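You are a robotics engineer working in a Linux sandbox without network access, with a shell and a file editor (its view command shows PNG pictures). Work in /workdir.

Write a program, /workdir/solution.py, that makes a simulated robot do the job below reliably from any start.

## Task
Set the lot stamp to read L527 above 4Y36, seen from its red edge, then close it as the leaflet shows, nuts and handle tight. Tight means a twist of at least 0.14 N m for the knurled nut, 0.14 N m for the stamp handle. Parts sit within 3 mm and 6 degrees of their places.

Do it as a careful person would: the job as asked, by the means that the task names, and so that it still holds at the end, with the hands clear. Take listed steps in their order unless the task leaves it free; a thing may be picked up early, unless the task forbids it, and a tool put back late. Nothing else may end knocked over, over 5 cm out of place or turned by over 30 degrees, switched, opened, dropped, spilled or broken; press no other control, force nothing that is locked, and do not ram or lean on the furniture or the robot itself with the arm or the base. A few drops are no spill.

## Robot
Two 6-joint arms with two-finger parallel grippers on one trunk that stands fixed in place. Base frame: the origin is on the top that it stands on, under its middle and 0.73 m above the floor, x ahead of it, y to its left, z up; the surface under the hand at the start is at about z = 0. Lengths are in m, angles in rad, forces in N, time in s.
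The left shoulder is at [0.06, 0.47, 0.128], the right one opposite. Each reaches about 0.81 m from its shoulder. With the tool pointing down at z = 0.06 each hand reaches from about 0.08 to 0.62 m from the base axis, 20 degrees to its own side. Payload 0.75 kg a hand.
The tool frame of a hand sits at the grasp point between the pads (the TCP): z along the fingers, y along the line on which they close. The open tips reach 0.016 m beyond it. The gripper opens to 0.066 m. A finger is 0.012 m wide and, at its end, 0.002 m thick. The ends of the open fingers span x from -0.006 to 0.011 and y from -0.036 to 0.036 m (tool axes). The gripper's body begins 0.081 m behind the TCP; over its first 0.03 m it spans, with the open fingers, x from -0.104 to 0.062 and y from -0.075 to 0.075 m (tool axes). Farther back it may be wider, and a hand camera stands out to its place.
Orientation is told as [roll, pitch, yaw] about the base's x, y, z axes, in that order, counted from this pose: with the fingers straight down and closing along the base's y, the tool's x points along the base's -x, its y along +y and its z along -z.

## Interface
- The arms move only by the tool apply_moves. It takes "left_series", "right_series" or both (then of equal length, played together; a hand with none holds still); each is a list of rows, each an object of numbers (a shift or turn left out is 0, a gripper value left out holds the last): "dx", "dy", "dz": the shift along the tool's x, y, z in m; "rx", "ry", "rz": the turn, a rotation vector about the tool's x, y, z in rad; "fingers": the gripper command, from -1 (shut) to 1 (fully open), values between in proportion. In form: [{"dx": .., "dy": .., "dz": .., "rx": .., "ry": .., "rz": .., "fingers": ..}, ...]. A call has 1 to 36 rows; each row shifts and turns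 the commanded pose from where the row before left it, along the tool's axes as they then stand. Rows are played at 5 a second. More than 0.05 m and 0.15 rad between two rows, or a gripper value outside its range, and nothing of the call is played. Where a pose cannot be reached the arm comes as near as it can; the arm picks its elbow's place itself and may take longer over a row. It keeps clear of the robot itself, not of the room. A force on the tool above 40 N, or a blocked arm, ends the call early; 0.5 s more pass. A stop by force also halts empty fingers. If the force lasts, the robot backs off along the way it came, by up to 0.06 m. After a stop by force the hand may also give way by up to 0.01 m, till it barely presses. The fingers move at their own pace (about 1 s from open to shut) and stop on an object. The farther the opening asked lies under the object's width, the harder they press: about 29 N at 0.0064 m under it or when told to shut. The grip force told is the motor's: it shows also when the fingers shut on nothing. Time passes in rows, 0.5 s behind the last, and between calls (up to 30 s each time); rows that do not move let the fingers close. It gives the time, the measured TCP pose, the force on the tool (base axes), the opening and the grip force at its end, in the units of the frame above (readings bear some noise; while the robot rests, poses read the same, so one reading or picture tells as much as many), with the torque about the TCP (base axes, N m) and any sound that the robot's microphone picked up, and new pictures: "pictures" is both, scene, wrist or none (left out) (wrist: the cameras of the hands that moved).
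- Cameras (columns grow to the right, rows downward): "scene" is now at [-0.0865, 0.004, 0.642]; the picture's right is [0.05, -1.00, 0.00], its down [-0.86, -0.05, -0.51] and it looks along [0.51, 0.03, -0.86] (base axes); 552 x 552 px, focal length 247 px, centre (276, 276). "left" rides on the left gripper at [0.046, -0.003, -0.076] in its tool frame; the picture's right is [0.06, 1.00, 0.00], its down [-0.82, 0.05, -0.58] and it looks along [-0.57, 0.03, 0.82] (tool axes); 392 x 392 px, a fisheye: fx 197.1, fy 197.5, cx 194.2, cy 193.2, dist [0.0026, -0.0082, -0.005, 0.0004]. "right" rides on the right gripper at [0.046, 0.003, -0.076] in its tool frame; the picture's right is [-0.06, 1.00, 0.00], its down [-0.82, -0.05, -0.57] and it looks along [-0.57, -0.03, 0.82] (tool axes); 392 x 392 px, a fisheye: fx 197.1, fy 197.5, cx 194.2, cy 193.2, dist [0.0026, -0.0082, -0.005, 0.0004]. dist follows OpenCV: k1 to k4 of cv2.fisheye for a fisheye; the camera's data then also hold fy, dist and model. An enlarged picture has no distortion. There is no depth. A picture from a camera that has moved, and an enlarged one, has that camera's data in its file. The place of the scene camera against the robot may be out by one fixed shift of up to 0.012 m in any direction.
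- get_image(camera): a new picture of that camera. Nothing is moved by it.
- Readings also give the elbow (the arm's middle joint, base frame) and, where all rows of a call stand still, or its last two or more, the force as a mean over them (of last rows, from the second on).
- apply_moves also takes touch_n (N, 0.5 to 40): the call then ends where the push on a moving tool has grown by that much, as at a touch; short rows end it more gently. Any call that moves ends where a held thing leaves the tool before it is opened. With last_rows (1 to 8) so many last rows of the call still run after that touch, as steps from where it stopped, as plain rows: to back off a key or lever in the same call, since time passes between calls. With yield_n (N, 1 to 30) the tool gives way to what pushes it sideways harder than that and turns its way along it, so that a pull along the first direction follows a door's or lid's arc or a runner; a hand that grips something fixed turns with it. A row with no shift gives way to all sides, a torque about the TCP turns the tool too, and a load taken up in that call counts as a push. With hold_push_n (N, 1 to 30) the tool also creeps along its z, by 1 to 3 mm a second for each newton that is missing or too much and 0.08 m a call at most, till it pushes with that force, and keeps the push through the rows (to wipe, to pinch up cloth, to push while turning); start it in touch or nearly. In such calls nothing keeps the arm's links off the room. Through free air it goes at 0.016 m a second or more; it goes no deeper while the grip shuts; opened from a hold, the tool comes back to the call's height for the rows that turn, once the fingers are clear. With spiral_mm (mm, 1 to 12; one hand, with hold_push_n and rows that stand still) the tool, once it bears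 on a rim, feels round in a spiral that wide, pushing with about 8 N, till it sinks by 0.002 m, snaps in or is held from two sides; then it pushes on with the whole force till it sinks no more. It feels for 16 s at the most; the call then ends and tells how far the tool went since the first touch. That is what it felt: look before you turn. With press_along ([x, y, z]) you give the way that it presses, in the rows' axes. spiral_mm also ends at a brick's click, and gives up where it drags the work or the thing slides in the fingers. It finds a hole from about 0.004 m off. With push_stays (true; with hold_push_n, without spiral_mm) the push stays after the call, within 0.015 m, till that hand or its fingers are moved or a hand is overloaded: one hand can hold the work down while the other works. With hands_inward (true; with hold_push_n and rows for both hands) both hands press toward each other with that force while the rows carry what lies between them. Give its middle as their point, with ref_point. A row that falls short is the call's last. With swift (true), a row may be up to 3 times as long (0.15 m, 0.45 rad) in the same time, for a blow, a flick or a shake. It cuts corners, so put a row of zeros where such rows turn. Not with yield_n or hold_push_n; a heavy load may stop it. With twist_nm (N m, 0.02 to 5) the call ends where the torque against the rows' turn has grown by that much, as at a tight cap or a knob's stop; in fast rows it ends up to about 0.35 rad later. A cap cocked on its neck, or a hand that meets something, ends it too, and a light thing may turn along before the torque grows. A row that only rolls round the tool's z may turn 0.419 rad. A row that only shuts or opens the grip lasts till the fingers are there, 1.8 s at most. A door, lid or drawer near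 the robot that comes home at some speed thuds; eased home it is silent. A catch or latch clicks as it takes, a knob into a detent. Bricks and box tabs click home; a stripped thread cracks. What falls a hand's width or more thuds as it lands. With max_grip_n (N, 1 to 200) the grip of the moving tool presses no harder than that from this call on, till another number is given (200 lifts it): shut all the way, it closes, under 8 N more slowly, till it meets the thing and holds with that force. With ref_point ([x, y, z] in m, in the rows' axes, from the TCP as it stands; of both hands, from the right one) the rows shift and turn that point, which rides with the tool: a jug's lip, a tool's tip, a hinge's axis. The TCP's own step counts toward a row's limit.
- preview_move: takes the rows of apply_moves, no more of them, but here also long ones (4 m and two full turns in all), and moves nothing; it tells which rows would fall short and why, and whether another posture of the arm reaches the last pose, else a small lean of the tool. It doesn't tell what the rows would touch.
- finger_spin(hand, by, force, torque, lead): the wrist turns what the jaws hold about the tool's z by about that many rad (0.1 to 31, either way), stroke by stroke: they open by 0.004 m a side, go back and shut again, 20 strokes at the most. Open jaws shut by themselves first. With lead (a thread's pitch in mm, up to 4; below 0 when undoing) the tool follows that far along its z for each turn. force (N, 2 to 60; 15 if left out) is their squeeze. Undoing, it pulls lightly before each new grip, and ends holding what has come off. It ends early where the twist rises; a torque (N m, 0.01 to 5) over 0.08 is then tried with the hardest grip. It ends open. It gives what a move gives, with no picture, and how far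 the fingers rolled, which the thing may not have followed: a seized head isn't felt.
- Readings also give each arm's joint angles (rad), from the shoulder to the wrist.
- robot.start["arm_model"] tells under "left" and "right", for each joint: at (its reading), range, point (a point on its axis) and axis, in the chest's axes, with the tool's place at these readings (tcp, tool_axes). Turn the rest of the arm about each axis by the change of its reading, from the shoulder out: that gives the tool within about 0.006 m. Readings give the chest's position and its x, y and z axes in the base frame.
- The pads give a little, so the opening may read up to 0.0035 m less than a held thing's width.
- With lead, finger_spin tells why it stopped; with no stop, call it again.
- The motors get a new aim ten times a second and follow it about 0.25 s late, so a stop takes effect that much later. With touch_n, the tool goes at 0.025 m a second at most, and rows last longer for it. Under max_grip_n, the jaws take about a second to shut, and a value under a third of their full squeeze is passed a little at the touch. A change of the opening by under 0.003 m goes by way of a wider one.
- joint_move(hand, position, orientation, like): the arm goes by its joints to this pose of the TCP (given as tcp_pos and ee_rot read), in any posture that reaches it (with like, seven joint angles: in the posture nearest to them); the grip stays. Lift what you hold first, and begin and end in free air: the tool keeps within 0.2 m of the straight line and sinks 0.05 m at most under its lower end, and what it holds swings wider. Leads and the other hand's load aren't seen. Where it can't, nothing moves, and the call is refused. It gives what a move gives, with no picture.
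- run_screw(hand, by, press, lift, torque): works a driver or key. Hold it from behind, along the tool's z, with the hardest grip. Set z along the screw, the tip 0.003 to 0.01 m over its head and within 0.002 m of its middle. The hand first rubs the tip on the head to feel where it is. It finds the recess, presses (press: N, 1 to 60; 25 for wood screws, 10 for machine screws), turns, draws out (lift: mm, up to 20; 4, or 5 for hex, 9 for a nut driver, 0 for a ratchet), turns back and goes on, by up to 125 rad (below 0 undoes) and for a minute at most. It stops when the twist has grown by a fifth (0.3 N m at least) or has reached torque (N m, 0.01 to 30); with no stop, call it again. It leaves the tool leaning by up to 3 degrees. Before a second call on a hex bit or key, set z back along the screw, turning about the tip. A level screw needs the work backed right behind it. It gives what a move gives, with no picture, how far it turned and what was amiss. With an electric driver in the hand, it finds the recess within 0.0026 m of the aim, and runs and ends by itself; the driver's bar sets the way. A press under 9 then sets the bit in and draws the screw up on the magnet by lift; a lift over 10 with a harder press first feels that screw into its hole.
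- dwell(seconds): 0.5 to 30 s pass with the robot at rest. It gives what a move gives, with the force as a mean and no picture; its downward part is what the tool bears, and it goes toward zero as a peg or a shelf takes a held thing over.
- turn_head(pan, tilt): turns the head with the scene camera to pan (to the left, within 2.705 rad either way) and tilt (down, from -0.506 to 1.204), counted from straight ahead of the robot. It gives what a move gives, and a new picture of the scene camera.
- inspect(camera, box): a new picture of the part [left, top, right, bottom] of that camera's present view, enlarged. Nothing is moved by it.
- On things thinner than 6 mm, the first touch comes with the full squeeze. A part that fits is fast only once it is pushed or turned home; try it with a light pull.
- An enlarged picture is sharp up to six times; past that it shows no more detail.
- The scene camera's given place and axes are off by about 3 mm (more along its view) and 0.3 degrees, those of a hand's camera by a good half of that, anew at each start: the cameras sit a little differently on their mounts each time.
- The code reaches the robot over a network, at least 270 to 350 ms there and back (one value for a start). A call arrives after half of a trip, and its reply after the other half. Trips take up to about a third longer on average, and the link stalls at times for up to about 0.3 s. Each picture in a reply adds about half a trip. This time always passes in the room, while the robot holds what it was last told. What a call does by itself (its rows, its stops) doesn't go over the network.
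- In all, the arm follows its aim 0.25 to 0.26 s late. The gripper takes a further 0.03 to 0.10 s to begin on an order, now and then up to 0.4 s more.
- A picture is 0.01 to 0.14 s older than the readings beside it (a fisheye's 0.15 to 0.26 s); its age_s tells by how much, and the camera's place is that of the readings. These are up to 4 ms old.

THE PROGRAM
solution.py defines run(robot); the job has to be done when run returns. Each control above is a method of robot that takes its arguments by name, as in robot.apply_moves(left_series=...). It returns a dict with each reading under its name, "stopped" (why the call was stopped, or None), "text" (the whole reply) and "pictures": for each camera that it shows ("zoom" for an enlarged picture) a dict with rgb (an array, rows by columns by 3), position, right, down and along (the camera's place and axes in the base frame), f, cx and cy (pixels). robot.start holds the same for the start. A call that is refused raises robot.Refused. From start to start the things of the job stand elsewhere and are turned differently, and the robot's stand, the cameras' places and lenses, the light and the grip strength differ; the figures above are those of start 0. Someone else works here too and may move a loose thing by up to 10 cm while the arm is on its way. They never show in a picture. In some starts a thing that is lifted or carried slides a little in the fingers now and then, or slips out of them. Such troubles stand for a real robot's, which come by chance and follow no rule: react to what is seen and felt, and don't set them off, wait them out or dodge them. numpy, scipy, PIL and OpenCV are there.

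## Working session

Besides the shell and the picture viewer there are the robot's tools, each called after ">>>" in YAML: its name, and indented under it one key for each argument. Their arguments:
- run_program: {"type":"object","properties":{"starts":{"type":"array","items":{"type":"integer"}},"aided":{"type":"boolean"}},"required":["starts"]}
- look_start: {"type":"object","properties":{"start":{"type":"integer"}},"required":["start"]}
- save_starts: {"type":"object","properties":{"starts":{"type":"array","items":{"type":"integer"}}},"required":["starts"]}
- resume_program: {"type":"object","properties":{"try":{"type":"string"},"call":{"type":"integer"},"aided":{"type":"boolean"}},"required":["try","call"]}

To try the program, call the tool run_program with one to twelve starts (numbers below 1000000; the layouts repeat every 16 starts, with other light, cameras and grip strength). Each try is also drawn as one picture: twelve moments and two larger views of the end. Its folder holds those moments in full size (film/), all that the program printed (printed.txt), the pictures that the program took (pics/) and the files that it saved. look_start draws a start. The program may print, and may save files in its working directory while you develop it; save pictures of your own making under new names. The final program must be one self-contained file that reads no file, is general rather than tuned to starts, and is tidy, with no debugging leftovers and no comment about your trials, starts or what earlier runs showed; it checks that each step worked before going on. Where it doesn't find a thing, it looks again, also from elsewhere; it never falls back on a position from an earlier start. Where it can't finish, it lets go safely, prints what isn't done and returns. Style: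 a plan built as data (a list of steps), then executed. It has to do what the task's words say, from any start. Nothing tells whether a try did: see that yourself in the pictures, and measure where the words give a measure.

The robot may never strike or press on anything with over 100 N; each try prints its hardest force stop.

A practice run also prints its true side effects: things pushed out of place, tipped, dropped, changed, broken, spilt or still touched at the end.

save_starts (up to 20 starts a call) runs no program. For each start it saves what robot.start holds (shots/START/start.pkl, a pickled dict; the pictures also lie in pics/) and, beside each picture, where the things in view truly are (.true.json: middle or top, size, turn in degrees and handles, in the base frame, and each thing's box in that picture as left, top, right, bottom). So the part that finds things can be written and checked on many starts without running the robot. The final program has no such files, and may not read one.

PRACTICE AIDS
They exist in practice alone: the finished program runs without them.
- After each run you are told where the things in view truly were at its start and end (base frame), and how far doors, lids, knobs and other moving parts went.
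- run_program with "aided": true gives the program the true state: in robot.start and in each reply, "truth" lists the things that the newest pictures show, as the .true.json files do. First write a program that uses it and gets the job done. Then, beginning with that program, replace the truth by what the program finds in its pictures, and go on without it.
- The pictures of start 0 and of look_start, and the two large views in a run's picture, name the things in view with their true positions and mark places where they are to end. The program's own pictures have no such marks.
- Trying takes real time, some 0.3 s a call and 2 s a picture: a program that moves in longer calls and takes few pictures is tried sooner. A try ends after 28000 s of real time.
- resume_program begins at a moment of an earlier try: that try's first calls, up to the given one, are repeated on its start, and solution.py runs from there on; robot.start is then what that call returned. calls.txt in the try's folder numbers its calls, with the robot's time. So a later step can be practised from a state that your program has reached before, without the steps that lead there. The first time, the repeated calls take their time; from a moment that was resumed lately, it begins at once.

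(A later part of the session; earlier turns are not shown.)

```bash
cd /workdir; wc -l src/*.py dev/*.py; cat mk.sh; ls runs
```

```text
   82 src/a_geom.py
  133 src/b_shapes.py
  172 src/c_view.py
  277 src/d_arm.py
  107 src/e_bench.py
  195 src/g_hand.py
   33 src/h_job.py
   46 dev/data.py
   24 dev/e1.py
   27 dev/e2.py
   52 dev/e3.py
   15 dev/e4.py
   57 dev/e5.py
   16 dev/fits.py
   28 dev/lib.py
   27 dev/logw.py
   10 dev/mkstate.py
   29 dev/shapeopt.py
    2 dev/state.py
   23 dev/t1.py
   23 dev/t10.py
   10 dev/t11.py
   12 dev/t12.py
   24 dev/t13.py
   20 dev/t14.py
   32 dev/t15.py
    9 dev/t16.py
   22 dev/t17.py
   11 dev/t18.py
    9 dev/t19.py
   23 dev/t2.py
   25 dev/t20.py
   13 dev/t3.py
   14 dev/t4.py
   38 dev/t5.py
   24 dev/t6.py
   17 dev/t7.py
   16 dev/t8.py
    8 dev/t9.py
    7 dev/tr.py
   39 dev/x_base.py
   29 dev/xc.py
 1780 total
#!/bin/sh
cd /workdir; cat src/*.py "$@" > solution.py; python3 -m py_compile solution.py; date
002_start1
003_start0
004_start14
005_start1
005_start11
005_start13
005_start15
005_start3
005_start5
006_start12
006_start14
006_start30
007_start12
007_start30
008_start30
009_start30
010_start13
010_start14
011_start14
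011_start8
012_start8
013_start8
```

```bash
cd /workdir; cat src/a_geom.py src/b_shapes.py
```

```text
import functools
import itertools

import cv2
import numpy as np
from scipy import ndimage
from scipy.optimize import least_squares
from scipy.spatial import cKDTree
from scipy.spatial.transform import Rotation

MM = 0.001
DEG = np.pi / 180
X, Y, Z = np.eye(3)


# ---------------------------------------------------------------- poses

def pose(position=(0, 0, 0), axes=None):
    T = np.eye(4)
    T[:3, 3] = position
    if axes is not None:
        T[:3, :3] = axes
    return T


def rot(vector):
    return cv2.Rodrigues(np.asarray(vector, float))[0]


def rotvec(axes):
    return Rotation.from_matrix(axes[:3, :3]).as_rotvec()


def inv(T):
    return pose(-T[:3, :3].T @ T[:3, 3], T[:3, :3].T)


def carry(T, points):
    return np.asarray(points) @ T[:3, :3].T + T[:3, 3]


def norm(vector):
    return np.linalg.norm(vector, axis=-1)


def unit(vector):
    return vector / np.maximum(norm(vector), 1e-12)[..., None]


def wrap(angle):
    return (angle + np.pi) % (2 * np.pi) - np.pi


def nudged(T, change):
    """T shifted and turned about its own origin by a six-vector in the outer axes."""
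    return pose(T[:3, 3] + change[:3], rot(change[3:]) @ T[:3, :3])


def gap(T, start):
    """The six-vector that nudges start into T."""
    return np.r_[T[:3, 3] - start[:3, 3], rotvec(T[:3, :3] @ start[:3, :3].T)]


def raised(T, height):
    return pose(height * Z) @ T


def yaw_of(T):
    return np.arctan2(T[1, 0], T[0, 0])


def flat(position, yaw):
    return pose(position, rot(yaw * Z))


def angle_between(a, b):
    return np.arctan2(norm(np.cross(a, b)), a @ b)


def swing(a, b):
    """The shortest turn that takes direction a to direction b."""
    return rot(unit(np.cross(a, b)) * angle_between(a, b))


# ---------------------------------------------------------------- shapes of the parts

class Shape:
    """A rigid body of boxes, box-shaped cuts and turned profiles, given in millimetres."""

    RAY = np.r_[0.3, 0.7, 1.2, 2, 3, 4, np.arange(5.5, 30, 2), np.arange(31, 75, 4)] * MM

    def __init__(self, boxes=(), cuts=(), turned=(), bores=(), spacing=2.0):
        self.spacing = spacing * MM
        self.boxes = [np.array(b, float) * MM for b in boxes]
        self.cuts = [np.array(b, float) * MM for b in cuts]
        self.turned = [(np.array(at, float) * MM, np.array(rz, float) * MM) for at, rz in turned]
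        edges = [edge for box in self.boxes + self.cuts for edge in self.box_edges(box)]
        edges += [self.ring(at, r, z) for at, profile in self.turned for r, z in profile]
        edges += [self.ring(np.array(at) * MM, r * MM, z * MM) for at, r, z in bores]
        self.points, self.tangents = (np.concatenate(part) for part in zip(*edges))
        self.low, self.high = self.points.min(0), self.points.max(0)
        self.middle = (self.low + self.high) / 2
        self.corners = np.array(list(itertools.product(*zip(self.low, self.high))))

    def line(self, a, b):
        count = max(1, round(norm(b - a) / self.spacing))
        share = (np.arange(count)[:, None] + 0.5) / count
        return a + share * (b - a), np.tile(unit(b - a), (count, 1))

    def ring(self, at, radius, z):
        count = max(12, round(2 * np.pi * radius / self.spacing))
        angle = np.arange(count)[:, None] * 2 * np.pi / count
        return (np.r_[at, z] + radius * (np.cos(angle) * X + np.sin(angle) * Y),
                np.cos(angle) * Y - np.sin(angle) * X)

    def box_edges(self, box):
        corners = np.array(list(itertools.product(*box.T)))
        return [self.line(a, b) for a, b in itertools.combinations(corners, 2)
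                if np.count_nonzero(a != b) == 1]

    def solid(self, points, margin=-0.02 * MM):
        x, y, z = np.moveaxis(points, -1, 0)

        def within(box, extra):
            (x0, y0, z0), (x1, y1, z1) = box[0] - extra, box[1] + extra
            return (x > x0) & (x < x1) & (y > y0) & (y < y1) & (z > z0) & (z < z1)

        inside = np.zeros(x.shape, bool)
        for box in self.boxes:
            inside |= within(box, margin)
        for cut in self.cuts:
            inside &= ~within(cut, np.array([-margin, -margin, 1]))
        for at, profile in self.turned:
            radius = np.interp(z, profile[:, 1], profile[:, 0])
            inside |= ((np.hypot(x - at[0], y - at[1]) < radius + margin)
                       & (z > profile[0, 1] - margin) & (z < profile[-1, 1] + margin))
        return inside

    def hides(self, points, eye, margin=-0.02 * MM):
        rays = points[:, None] + self.RAY[:, None] * unit(eye - points)[:, None]
        near = np.all((rays > self.low - 3 * MM) & (rays < self.high + 3 * MM), axis=-1)
        near[near] = self.solid(rays[near], margin)
        return near.any(1)

    def outline(self, eye):
        """Points and tangents of the edges and rims that show from eye."""
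        edges = [(self.points, self.tangents)]
        for at, profile in self.turned:
            toward = eye[:2] - at
            for (r0, z0), (r1, z1) in zip(profile, profile[1:]):
                cosine = (r0 + (r1 - r0) / (z1 - z0) * (eye[2] - z0)) / max(norm(toward), 1e-9)
                for side in (-1, 1) if abs(cosine) < 1 else ():
                    angle = np.arctan2(toward[1], toward[0]) + side * np.arccos(cosine)
                    out = np.cos(angle) * X + np.sin(angle) * Y
                    edges.append(self.line(np.r_[at, z0] + r0 * out, np.r_[at, z1] + r1 * out))
        points, tangents = (np.concatenate(part) for part in zip(*edges))
        shown = ~self.hides(points, eye)
        return points[shown], tangents[shown]

    def distance(self, points):
        """How far points lie outside the body, with cuts and waists taken as filled."""
        excesses = [np.abs(points - box.mean(0)) - np.ptp(box, axis=0) / 2 for box in self.boxes]
        for at, profile in self.turned:
            bottom, top = profile[[0, -1], 1]
            excesses.append(np.c_[norm(points[:, :2] - at) - profile[:, 0].max(),
                                  np.abs(points[:, 2] - (top + bottom) / 2) - (top - bottom) / 2])
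        return np.min([norm(np.maximum(e, 0)) + np.minimum(e.max(1), 0) for e in excesses], axis=0)


class Fingers(Shape):
    """The two fingers at one opening, in the tool's axes: their silhouette and their cross-sections."""

    RIM = np.array([(15.1, 16.2, -15), (9.3, 1.7, 16), (9.3, 0, 16), (-0.8, 0, 16), (-11.4, 2.9, -15)]) * MM
    SECTIONS = np.array([(-81, -25, 25, 6, 33), (-56, -25, 34, 5, 33), (-42, -21, 22, 5, 29),
                         (16, -0.8, 9.3, 0, 1.7)]) * MM

    def __init__(self, opening):
        self.spacing = 2 * MM
        self.opening = opening
        edges = [self.line(a, b) for rim in self.pair(self.RIM) for a, b in zip(rim, rim[1:])]
        self.points, self.tangents = (np.concatenate(part) for part in zip(*edges))

    def pair(self, points):
        return [(points + self.opening / 2 * Y) * [1, side, 1] for side in (-1, 1)]

    def outline(self, eye):
        return self.points, self.tangents

    def skin(self, heights):
        """Points round each finger at the given heights in millimetres."""
        points = []
        for z in np.array(heights) * MM:
            x0, x1, y0, y1 = (np.interp(z, self.SECTIONS[:, 0], side) for side in self.SECTIONS.T[1:])
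            points += [(x, y, z) for x in np.linspace(x0, x1, 2 + int((x1 - x0) / 0.009)) for y in (y0, y1)]
        return self.pair(np.array(points))


POCKETS = [(x, y) for y in (22, -22) for x in (-34.5, -11.5, 11.5, 34.5)]
STUDS = [(-62, 0), (62, 0)]
STUD = Shape(turned=[((0, 0), [(3, 0), (3, 12), (2.1, 13)])], spacing=0.8)
FRAME = Shape(boxes=[[(-76, -43, 4), (76, 43, 13)], [(-76, -45.9, 4), (76, -43, 13)]],
              cuts=[[(x - 7.65, y - 9.65, 4), (x + 7.65, y + 9.65, 13)] for x, y in POCKETS],
              turned=[(at, [(3, 13), (3, 46), (2.1, 47)]) for at in STUDS], spacing=3)
TYPE = Shape(boxes=[[(-9, -11, 13), (9, 11, 28)], [(-7, -9, 3), (7, 9, 13)]], spacing=1.6)
PLATE = Shape(boxes=[[(-76, -40, 1), (76, 40, 6)]], bores=[(at, 3.7, 6) for at in STUDS], spacing=3,
              turned=[((0, 0), [(13, 6), (13, 20)]), ((0, 0), [(4, 20), (4, 31), (3, 32)])])
NUT = Shape(turned=[((0, 0), [(11, 0), (11, 12.5)])], bores=[((0, 0), 3.3, z) for z in (0, 12.5)], spacing=1.6)
HANDLE = Shape(turned=[((0, 0), [(14, 0), (14, 15), (10.5, 25), (19, 34), (19, 49), (11, 58)])], spacing=2.5)
BOARD = Shape(boxes=[[(-135, -145, 0), (135, 145, 8)]], spacing=8)
RAILED_BOARD = Shape(boxes=[[(-135, -145, 0), (135, 145, 8)], [(-120, -110, 8), (120, 110, 14)]], spacing=50)
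LEAFLET = Shape(boxes=[[(-100 + 25 * i, -215, 45 * i), (100, 215, 45 * i + 45)] for i in range(6)], spacing=50)
MAST = Shape(boxes=[[(-75, -30, 0), (30, 30, 600)]], turned=[((0, 0), [(62, 0), (62, 50)])], spacing=50)
ARM_BASE = Shape(turned=[((0, 0), [(105, 0), (105, 22)]), ((0, 0), [(70, 22), (70, 165)])], spacing=50)
PALM = Shape(boxes=[[(-22, -72, -108), (25, 72, -81)], [(-22, -24, -108), (62, 24, -78)], [(0, -72, -108), (1, 72, -81)],
                    [(-112, -24, -150), (-22, 24, -94)], [(-28, -38, -225), (35, 38, -108)]], spacing=14)
```

```bash
cd /workdir; cat src/c_view.py
```

```text
# ---------------------------------------------------------------- fitting shapes to pictures

def camera_pose(picture):
    axes = np.stack([picture["right"], picture["down"], picture["along"]], axis=1)
    u, _, vt = np.linalg.svd(axes)
    return pose(picture["position"], u @ vt)


def sample(image, pixels):
    """Bilinear values of an image at an array of (column, row) pairs."""
    pixels = np.asarray(pixels, np.float32)
    table = pixels.reshape(-1, pixels.shape[-2], 2)
    values = np.concatenate([cv2.remap(image, table[i:i + 30000], None, cv2.INTER_LINEAR,
                                       borderMode=cv2.BORDER_REPLICATE)
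                             for i in range(0, len(table), 30000)])
    return values.reshape(pixels.shape[:-1] + image.shape[2:])


class View:
    """An undistorted picture with its camera's pose, and the pixels that can be trusted."""

    def __init__(self, picture, camera, blur=0.8):
        self.camera = camera
        self.rgb = picture["rgb"].astype(np.float32)
        self.f = picture["f"]
        self.centre = np.array([picture["cx"], picture["cy"]]) - 0.5
        self.blur = blur
        self.smooth = cv2.GaussianBlur(self.rgb, (0, 0), blur)
        self.clear = np.zeros(self.rgb.shape[:2], np.uint8)
        self.clear[3:-3, 3:-3] = 1

    @property
    def eye(self):
        return self.camera[:3, 3]

    def project(self, points):
        local = carry(inv(self.camera), points)
        return self.centre + self.f * local[..., :2] / np.maximum(local[..., 2:], 1e-3)

    def ground(self, pixel, z):
        """The point at height z that shows at a pixel."""
        ray = self.camera[:3, :3] @ np.r_[(pixel - self.centre) / self.f, 1]
        return self.eye + ray * (z - self.eye[2]) / min(ray[2], -1e-3)

    def scale(self, point):
        """Pixels to the metre at a point."""
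        return self.f / max(carry(inv(self.camera), point)[2], 0.01)

    def shows(self, pixels):
        height, width = self.clear.shape
        index = np.clip(np.rint(pixels), 0, [width - 1, height - 1]).astype(int)
        return self.clear[index[..., 1], index[..., 0]] > 0

    def blank(self, points, margin):
        """Distrust the pixels within the hull of some points."""
        hull = cv2.convexHull(np.rint(self.project(points)).clip(-3e4, 3e4).astype(np.int32))
        cv2.fillConvexPoly(self.clear, hull, 0)
        cv2.polylines(self.clear, [hull], True, 0, int(2 * margin + 1))

    def colours(self, points):
        return sample(self.smooth, self.project(points))

    def outline(self, shape, T, others=()):
        """A shape's visible edge points in its own axes, with their pixels and edge normals."""
        points, tangents = shape.outline(carry(inv(T), self.eye))
        shown = self.shows(self.project(carry(T, points)))
        for other, where in others:
            back = inv(where)
            shown[shown] = ~other.hides(carry(back @ T, points[shown]), carry(back, self.eye), 0.8 * MM)
        points, tangents = points[shown], tangents[shown]
        pixels = self.project(carry(T, points))
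        along = unit(self.project(carry(T, points + 0.1 * MM * tangents)) - pixels)
        return points, pixels, along[:, ::-1] * [-1, 1]

    def edges_across(self, pixels, normals, reach):
        """Offsets and strengths of the picture's edges along each normal."""
        steps = np.arange(-np.ceil(reach) - 2, np.ceil(reach) + 3)
        line = pixels[:, None] + steps[:, None] * normals[:, None]
        aside = 1.5 * self.blur * normals[:, None, ::-1] * [-1, 1]
        profile = sum(sample(self.smooth, line + k * aside) for k in (-1, 0, 1)) / 3
        slope = norm(profile[:, 2:] - profile[:, :-2])
        before, here, after = slope[:, :-2], slope[:, 1:-1], slope[:, 2:]
        peak = (here > before) & (here >= after) & self.shows(line[:, 2:-2])
        offsets = steps[2:-2] + peak * 0.5 * (after - before) / np.maximum(2 * here - before - after, 1e-6)
        contrast = here * self.blur / (profile[:, 2:-2].mean(-1) + 30)
        return offsets, peak * np.clip((contrast - FAINT_EDGE) / CLEAR_EDGE, 0, 1)


FAINT_EDGE, CLEAR_EDGE = 0.03, 0.10


class Fit:
    """A shape's pose as fitted, what the picture alone tells of it, and how well it matched."""

    def __init__(self, T, information=None, match=0.0, count=0):
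        self.pose, self.information, self.match, self.count = T, information, match, count


def uncrowded(pixels, normals, distance):
    """False for edge points with a second, parallel edge too near to be told apart."""
    pairs = cKDTree(pixels).query_pairs(3 * distance, output_type="ndarray")
    a, b = pairs.T
    across = np.abs(np.sum((pixels[b] - pixels[a]) * normals[a], axis=1))
    parallel = np.abs(np.sum(normals[a] * normals[b], axis=1)) > 0.995
    alone = np.ones(len(pixels), bool)
    alone[pairs[parallel & (across > 0.25 * distance) & (across < distance)].ravel()] = False
    return alone


def refine(view, shape, start, spread, others=(), reach=4.0, prior=None):
    """Pull a shape onto the picture's edges; spread says how far it may be from the prior pose."""
    T, prior = start, start if prior is None else prior
    stiffness = np.diag(np.asarray(spread, float) ** -2.0) if np.ndim(spread) == 1 else np.linalg.inv(spread)
    fine = 0.7 * view.blur
    for width in np.geomspace(max(reach / 2, fine), fine, 4).tolist() + [fine]:
        points, pixels, normals = view.outline(shape, T, others)
        if len(points) < 12:
            return Fit(T)
        offsets, strength = view.edges_across(pixels, normals, 2.5 * width)
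        trust = np.where(uncrowded(pixels, normals, 3.5 * view.blur), 1, 0.15)
        rows = np.arange(len(points))
        for _ in range(4):
            world = carry(T, points)
            now = view.project(world)
            misses = offsets - np.sum((now - pixels) * normals, axis=1)[:, None]
            weights = strength / (1 + (misses / (1.5 * width)) ** 2) ** 2
            best = weights.argmax(1)
            miss, weight = misses[rows, best], weights[rows, best]
            pull = np.stack([np.sum((view.project(world + 1e-5 * axis) - now) * normals, axis=1)
                             for axis in (X, Y, Z)], axis=1) / 1e-5
            jacobian = np.hstack([pull, np.cross(world - T[:3, 3], pull)])
            weighted = jacobian.T * (trust * weight / (2 * width) ** 2)
            information = weighted @ jacobian
            T = nudged(T, np.linalg.solve(information + stiffness, weighted @ miss - stiffness @ gap(T, prior)))
    return Fit(T, information, np.average(weight, weights=trust), len(points))


def sweep(view, shape, poses, reach, others=(), keep=1):
    """The best matches of a shape's outline, each pose being slid up to reach across the picture."""
    middle = carry(poses[0], shape.middle)
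    scale = view.scale(middle)
    shrink = min(1.0, 1 / (scale * 0.45 * shape.spacing))
    slide = int(np.ceil(reach * scale * shrink))
    outlines = [view.outline(shape, T, others)[1:] for T in poses]
    if min(len(pixels) for pixels, _ in outlines) < 12:
        return []
    everything = np.concatenate([pixels for pixels, _ in outlines])
    corner = everything.min(0) - (slide + 2) / shrink
    width, height = (np.ptp(everything, axis=0) * shrink + 2 * slide + 6).astype(int)
    grid = corner + np.stack(np.meshgrid(np.arange(width), np.arange(height)), axis=-1) / shrink
    patch = sum(sample(view.smooth, grid + np.array(o) / shrink) for o in itertools.product((-0.3, 0.3), repeat=2))
    patch = np.log(patch / 4 + 30)
    slopes = np.stack([cv2.Sobel(patch, -1, 1, 0), cv2.Sobel(patch, -1, 0, 1)], axis=-1) / 4
    power = np.sqrt(np.sum(slopes ** 2, axis=(-1, -2))) + 1e-6
    shown = view.shows(grid)
    maps = []
    for angle in np.arange(12) * np.pi / 12:
        agree = (norm(slopes @ np.float32([np.cos(angle), np.sin(angle)])) / power) ** 8
        maps.append(cv2.GaussianBlur(np.where(shown, agree * power ** 2 / (power ** 2 + 0.15 ** 2), np.float32(0.2)), (0, 0), 0.6))
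    windows = np.lib.stride_tricks.sliding_window_view(np.stack(maps), (2 * slide + 1,) * 2, axis=(1, 2))
    found = []
    for T, (pixels, normals) in zip(poses, outlines):
        column, row = (np.rint((pixels - corner) * shrink).astype(int) - slide).T
        way = np.rint(np.arctan2(normals[:, 1], normals[:, 0]) * 12 / np.pi).astype(int) % 12
        score = windows[way, row, column].mean(0)
        middle = carry(T, shape.middle)
        for v, u in np.argwhere((score == ndimage.maximum_filter(score, 7)) & (score > 0.85 * score.max())):
            there = view.ground(view.project(middle) + (np.array([u, v]) - slide) / shrink, middle[2])
            found.append((score[v, u], pose(there - middle) @ T))
    return sorted(found, key=lambda entry: -entry[0])[:keep]
```

```bash
cd /workdir; cat src/d_arm.py
```

```text
# ---------------------------------------------------------------- the arms

DOWN = np.diag([-1.0, 1.0, -1.0])
FULL_OPENING = 0.066


class Linkage:
    """The kinematics of one arm, from the model that the robot gives of itself."""

    JOINTS = [0, 1, 3, 4, 5, 6]

    def __init__(self, model, chest):
        self.axes = unit(np.array(model["axis"])[self.JOINTS])
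        self.points = np.array(model["point"])[self.JOINTS] + chest
        self.limits = np.array(model["range"])[self.JOINTS]
        self.tool = pose(model["tcp"] + chest, Rotation.from_matrix(np.array(model["tool_axes"]).T).as_matrix())
        self.tool, self.points, self.axes = self.chain(-np.array(model["at"])[self.JOINTS])
        self.shoulder, elbow, wrist = self.points[[1, 2, 4]]
        self.upper, self.fore = elbow - self.shoulder, wrist - elbow
        self.wrist = carry(inv(self.tool), wrist)

    def chain(self, q):
        T, points, axes = np.eye(4), [], []
        for angle, point, axis in zip(q, self.points, self.axes):
            points.append(carry(T, point))
            axes.append(T[:3, :3] @ axis)
            turn = rot(angle * axis)
            T = T @ pose(point - turn @ point, turn)
        return T @ self.tool, np.array(points), np.array(axes)

    def forward(self, q):
        return self.chain(q)[0]

    def jacobian(self, q, point=None):
        T, points, axes = self.chain(q)
        return np.hstack([np.cross(axes, (T[:3, 3] if point is None else point) - points), axes]).T

    def slack(self, T):
        """How much farther the wrist could be stretched from the shoulder."""
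        return norm(self.upper) + norm(self.fore) - norm(carry(T, self.wrist) - self.shoulder)

    def rough(self, T):
        """The elbow-up joint angles for a tool pose, in closed form."""
        x, y, z = carry(T, self.wrist) - self.shoulder
        a, b, span = norm(self.upper), norm(self.fore), norm([x, y, z])
        rise = np.arctan2(z, np.hypot(x, y))
        upper = rise + np.arccos(np.clip((a * a + span * span - b * b) / (2 * a * span), -1, 1))
        fore = rise - np.arccos(np.clip((b * b + span * span - a * a) / (2 * b * span), -1, 1))
        q = np.zeros(6)
        q[0] = np.arctan2(y, x) * np.sign(self.axes[0, 2])
        q[1] = np.arctan2(self.upper[2], self.upper[0]) - upper
        q[2] = np.arctan2(self.fore[2], self.fore[0]) - fore - q[1]
        along = unit(self.fore)
        basis = np.stack([along, Y, np.cross(along, Y)], axis=1)
        arm = rot(q[0] * self.axes[0]) @ rot((q[1] + q[2]) * Y)
        hand = basis.T @ arm.T @ T[:3, :3] @ self.tool[:3, :3].T @ basis
        q[3] = np.arctan2(hand[1, 0], -hand[2, 0]) * np.sign(self.axes[3] @ along)
        q[4] = np.arccos(np.clip(hand[0, 0], -1, 1))
        q[5] = np.arctan2(hand[0, 1], hand[0, 2]) * np.sign(self.axes[5] @ along)
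        return q

    def inverse(self, T):
        q = self.rough(T)
        for _ in range(2):
            jacobian = self.jacobian(q)
            q += np.linalg.solve(jacobian.T @ jacobian + 1e-5 * np.eye(6), jacobian.T @ gap(T, self.forward(q)))
        return q


class Friction:
    """Tracks by how much each joint's command has to lead it: an offset and a half-width."""

    def __init__(self):
        self.state = np.array([[0, 0, 0, 0, 0, 0], [2.5, 15, 6.3, 2.2, 3.4, 2.6]]).T * 1e-3
        self.doubt = np.array([np.diag([8e-3, 0.2 * width]) ** 2 for width in self.state[:, 1]])

    def lead(self, direction, reach):
        offset, width = self.state.T.copy()
        offset[1] -= 0.05 * (reach - 0.35)
        width[1] += 0.02 * (reach - 0.35)
        return offset + direction * width

    def forget(self, amount):
        self.doubt[:, 0, 0] += np.square(amount)

    def learn(self, direction, reach, seen, moved):
        surprise = seen - self.lead(direction, reach)
        for j in np.flatnonzero(moved):
            row = np.array([1, direction[j]])
            gain = self.doubt[j] @ row / (row @ self.doubt[j] @ row + 1.6e-3 ** 2)
            self.state[j] += gain * surprise[j]
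            self.doubt[j] -= np.outer(gain, row @ self.doubt[j])


class Arm:
    """One arm with its camera. Poses are true ones: the readings mended by the calibration."""

    def __init__(self, robot, name):
        self.robot, self.name = robot, name
        start = robot.start
        self.links = Linkage(start["arm_model"][name], np.array(start["chest position"]))
        self.friction = Friction()
        self.offsets = np.zeros(6)
        self.calibrated = False
        self.take(start)
        self.command = self.reading
        self.lens = start["pictures"][name]
        self.read_mount = self.seen_mount = self.mount = inv(self.reading) @ camera_pose(self.lens)
        self.mount_doubt = 1.5 * MM

    def take(self, reply):
        def value(key):
            return np.array(reply[f"{self.name}_{key}"])

        self.reply = reply
        self.reading = pose(value("tcp_pos"), Rotation.from_euler("xyz", value("ee_rot")).as_matrix() @ DOWN)
        self.opening = float(value("gripper_width"))
        self.q = self.links.inverse(self.reading)

    @property
    def tool(self):
        return self.links.forward(self.q + self.offsets)

    def joints_for(self, T):
        return self.links.inverse(T) - self.offsets

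    def reach_at(self, q):
        return norm((self.links.chain(q)[1][4] - self.links.shoulder)[:2])

    def reaches(self, T, margin=1.0):
        q = self.links.rough(T) - self.offsets
        low, high = self.links.limits.T
        return (self.links.slack(T) > 0.012 * margin and abs(q[3]) < 2.2 and q[4] > 0.25
                and np.all((q > low + 0.1 * margin) & (q < high - 0.1 * margin)))

    def send(self, commands, opening=None, rest=0, **options):
        """Play commanded poses as rows, then rest for some rows."""
        rows = []
        for target in commands:
            start, way = self.command, gap(target, self.command)
            count = int(max(norm(way[:3]) / 0.048, norm(way[3:]) / 0.145)) + 1
            for i in range(count):
                following = nudged(start, way * (i + 1) / count)
                step = inv(self.command) @ following
                rows.append(dict(zip(("dx", "dy", "dz", "rx", "ry", "rz"), map(float, gap(step, np.eye(4))))))
                self.command = following
        rows += [{} for _ in range(rest)]
        if opening is not None:
            rows[0]["fingers"] = float(np.clip(2 * opening / FULL_OPENING - 1, -1, 1))
        for i in range(0, len(rows), 36):
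            self.take(self.robot.apply_moves(**{f"{self.name}_series": rows[i:i + 36]}, **options))
            if self.reply["stopped"]:
                self.lose_command()
                raise Setback(f"the {self.name} arm stopped: {self.reply['stopped']}")

    def lose_command(self):
        self.command = self.reading
        self.friction.forget(0.01)

    def drive(self, postures, free=True, rest=1, **options):
        """Follow joint postures, with the command leading each joint by its friction."""
        start = last = self.q
        direction, commands = np.zeros(6), []
        for q in postures:
            moving = np.abs(q - last) > 0.6e-3
            direction, last = np.where(moving, np.sign(q - last), direction), np.where(moving, q, last)
            aim = last + self.friction.lead(direction, self.reach_at(q))
            commands.append(self.links.forward(aim))
        self.send(commands, rest=rest, **options)
        travel = np.abs(last - start)
        self.friction.forget(np.minimum(0.7e-3 + 0.02 * travel.max(), 4e-3) * (direction != 0))
        if free:
            self.friction.learn(direction, self.reach_at(self.q), aim - self.q, direction != 0)

    def line(self, target, step=0.015, start=None):
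        start = self.tool if start is None else start
        way = gap(target, start)
        count = int(max(norm(way[:3]) / step, norm(way[3:]) / 0.1)) + 1
        shares = np.r_[0.15, np.arange(1, count + 1)] / count
        return [nudged(start, way * share) for share in shares]

    def follow(self, poses, **options):
        self.drive([self.joints_for(T) for T in poses], **options)

    def go(self, target, step=0.015, **options):
        self.follow(self.line(target, step), **options)

    def settle(self, target, within=0.8 * MM, tries=3):
        for _ in range(tries):
            miss = gap(target, self.tool)
            if norm(miss[:2]) < within and abs(miss[2]) < 1.5 * within and norm(miss[3:]) < 0.7 * DEG:
                break
            self.follow([target])

    def trim(self, point, miss):
        """Shift a point of the tool a little sideways, and turn it, with the fine wrist joints alone."""
        change, level = np.zeros(6), [0, 1, 5]
        change[3:] = np.linalg.solve(self.links.jacobian(self.q, point)[level, 3:], miss[level])
        self.drive([self.q + change], rest=0)

    def set_fingers(self, opening, **options):
        self.send([], opening=opening, rest=2, **options)

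    def zoom(self, points, margin=8):
        """An enlarged picture of this hand's camera that frames the given points."""
        local = carry(inv(self.tool @ self.mount), points)
        off_axis = np.minimum(np.arctan2(norm(local[:, :2]), local[:, 2]), 52 * DEG)
        pixels = [self.lens["cx"], self.lens["cy"]] + self.lens["f"] * unit(local[:, :2]) * off_axis[:, None]
        size = len(self.lens["rgb"])
        half = np.clip(np.ptp(pixels, axis=0).max() / 2 + margin, size / 10, 0.31 * size)
        middle = np.clip((pixels.min(0) + pixels.max(0)) / 2, 0.07 * size + half, 0.93 * size - half)
        box = [int(v) for v in np.r_[middle - half, middle + half]]
        picture = self.robot.inspect(camera=self.name, box=box)["pictures"]["zoom"]
        self.reading = camera_pose(picture) @ inv(self.read_mount)
        self.q = self.links.inverse(self.reading)
        return picture

    def look(self, points):
        picture = self.zoom(points)
        view = View(picture, self.tool @ self.mount, blur=1.0 if picture["f"] < 700 else 1.3)
        for finger in Fingers(self.opening).skin([16, -42]) + Fingers(self.opening).skin([-42, -50, -56, -65]):
            view.blank(carry(self.tool, finger), 3 + 0.004 * view.f)
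        return view

    def find_fingers(self):
        """Tell from the fingers' silhouette where the camera sits on its mount."""
        fingers = Fingers(self.opening)
        view = View(self.zoom(carry(self.tool, fingers.points)), self.read_mount, blur=1.0)
        view.smooth = np.minimum(view.smooth, 110)
        spread = [2 * MM] * 3 + [1e-4] * 3
        starts = [pose(np.array(shift) * MM) for shift in itertools.product((-2, 2), repeat=3)]
        fit = max((refine(view, fingers, T, spread, reach=0.03 * view.f, prior=np.eye(4)) for T in starts),
                  key=lambda fit: fit.match)
        if fit.match > 0.6:
            self.seen_mount = self.mount = inv(fit.pose) @ self.read_mount
            self.mount_doubt = 0.3 * MM
        return fit.match > 0.6

    def viewing(self, point, distance, yaw, lean=(0, 0, 0), ahead=12 * DEG):
        """The tool pose from which the camera has a point at that distance, ahead of straight below it."""
        T = pointing([0, 0, 0], yaw, lean)
        return pose(point - carry(T, self.mount[:3, 3] + distance * rot(-ahead * Y) @ Z)) @ T

    def bearing(self, point):
        x, y = point[:2] - self.links.shoulder[:2]
        return np.arctan2(y, x)

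    def calibrate(self, sightings, prior, spread):
        """Find the joints' offsets and the camera's place from fits of one thing at rest; gives its pose."""
        doubt = np.r_[np.array([2, 2, 2, 3, 3, 4]) * DEG, [self.mount_doubt] * 3, [0.2 * DEG] * 3, spread]
        floor = np.diag([0.25 * MM] * 3 + [0.12 * DEG] * 3) ** 2
        seen = [(q, inv(camera) @ fit.pose,
                 np.linalg.cholesky(np.linalg.inv(np.linalg.inv(fit.information) + floor)).T)
                for q, camera, fit in sightings]

        def unpack(x):
            x = x * doubt
            return x[:6], nudged(np.eye(4), x[6:12]) @ self.seen_mount, nudged(prior, x[12:])

        def misses(x):
            offsets, mount, T = unpack(x)
            return np.concatenate([x] + [weight @ gap(self.links.forward(q + offsets) @ mount @ local, T)
                                         for q, local, weight in seen])

        result = least_squares(misses, np.zeros(18), loss="soft_l1", f_scale=3, max_nfev=15)
        self.offsets, self.mount, T = unpack(result.x)
        return T, np.sqrt(np.mean(result.fun[18:] ** 2))


class Setback(Exception):
    """A step did not go as meant; it can be tried again after a fresh look."""


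def pointing(position, yaw, lean=(0, 0, 0)):
    return pose(position, rot(lean) @ rot(yaw * Z) @ DOWN)
```

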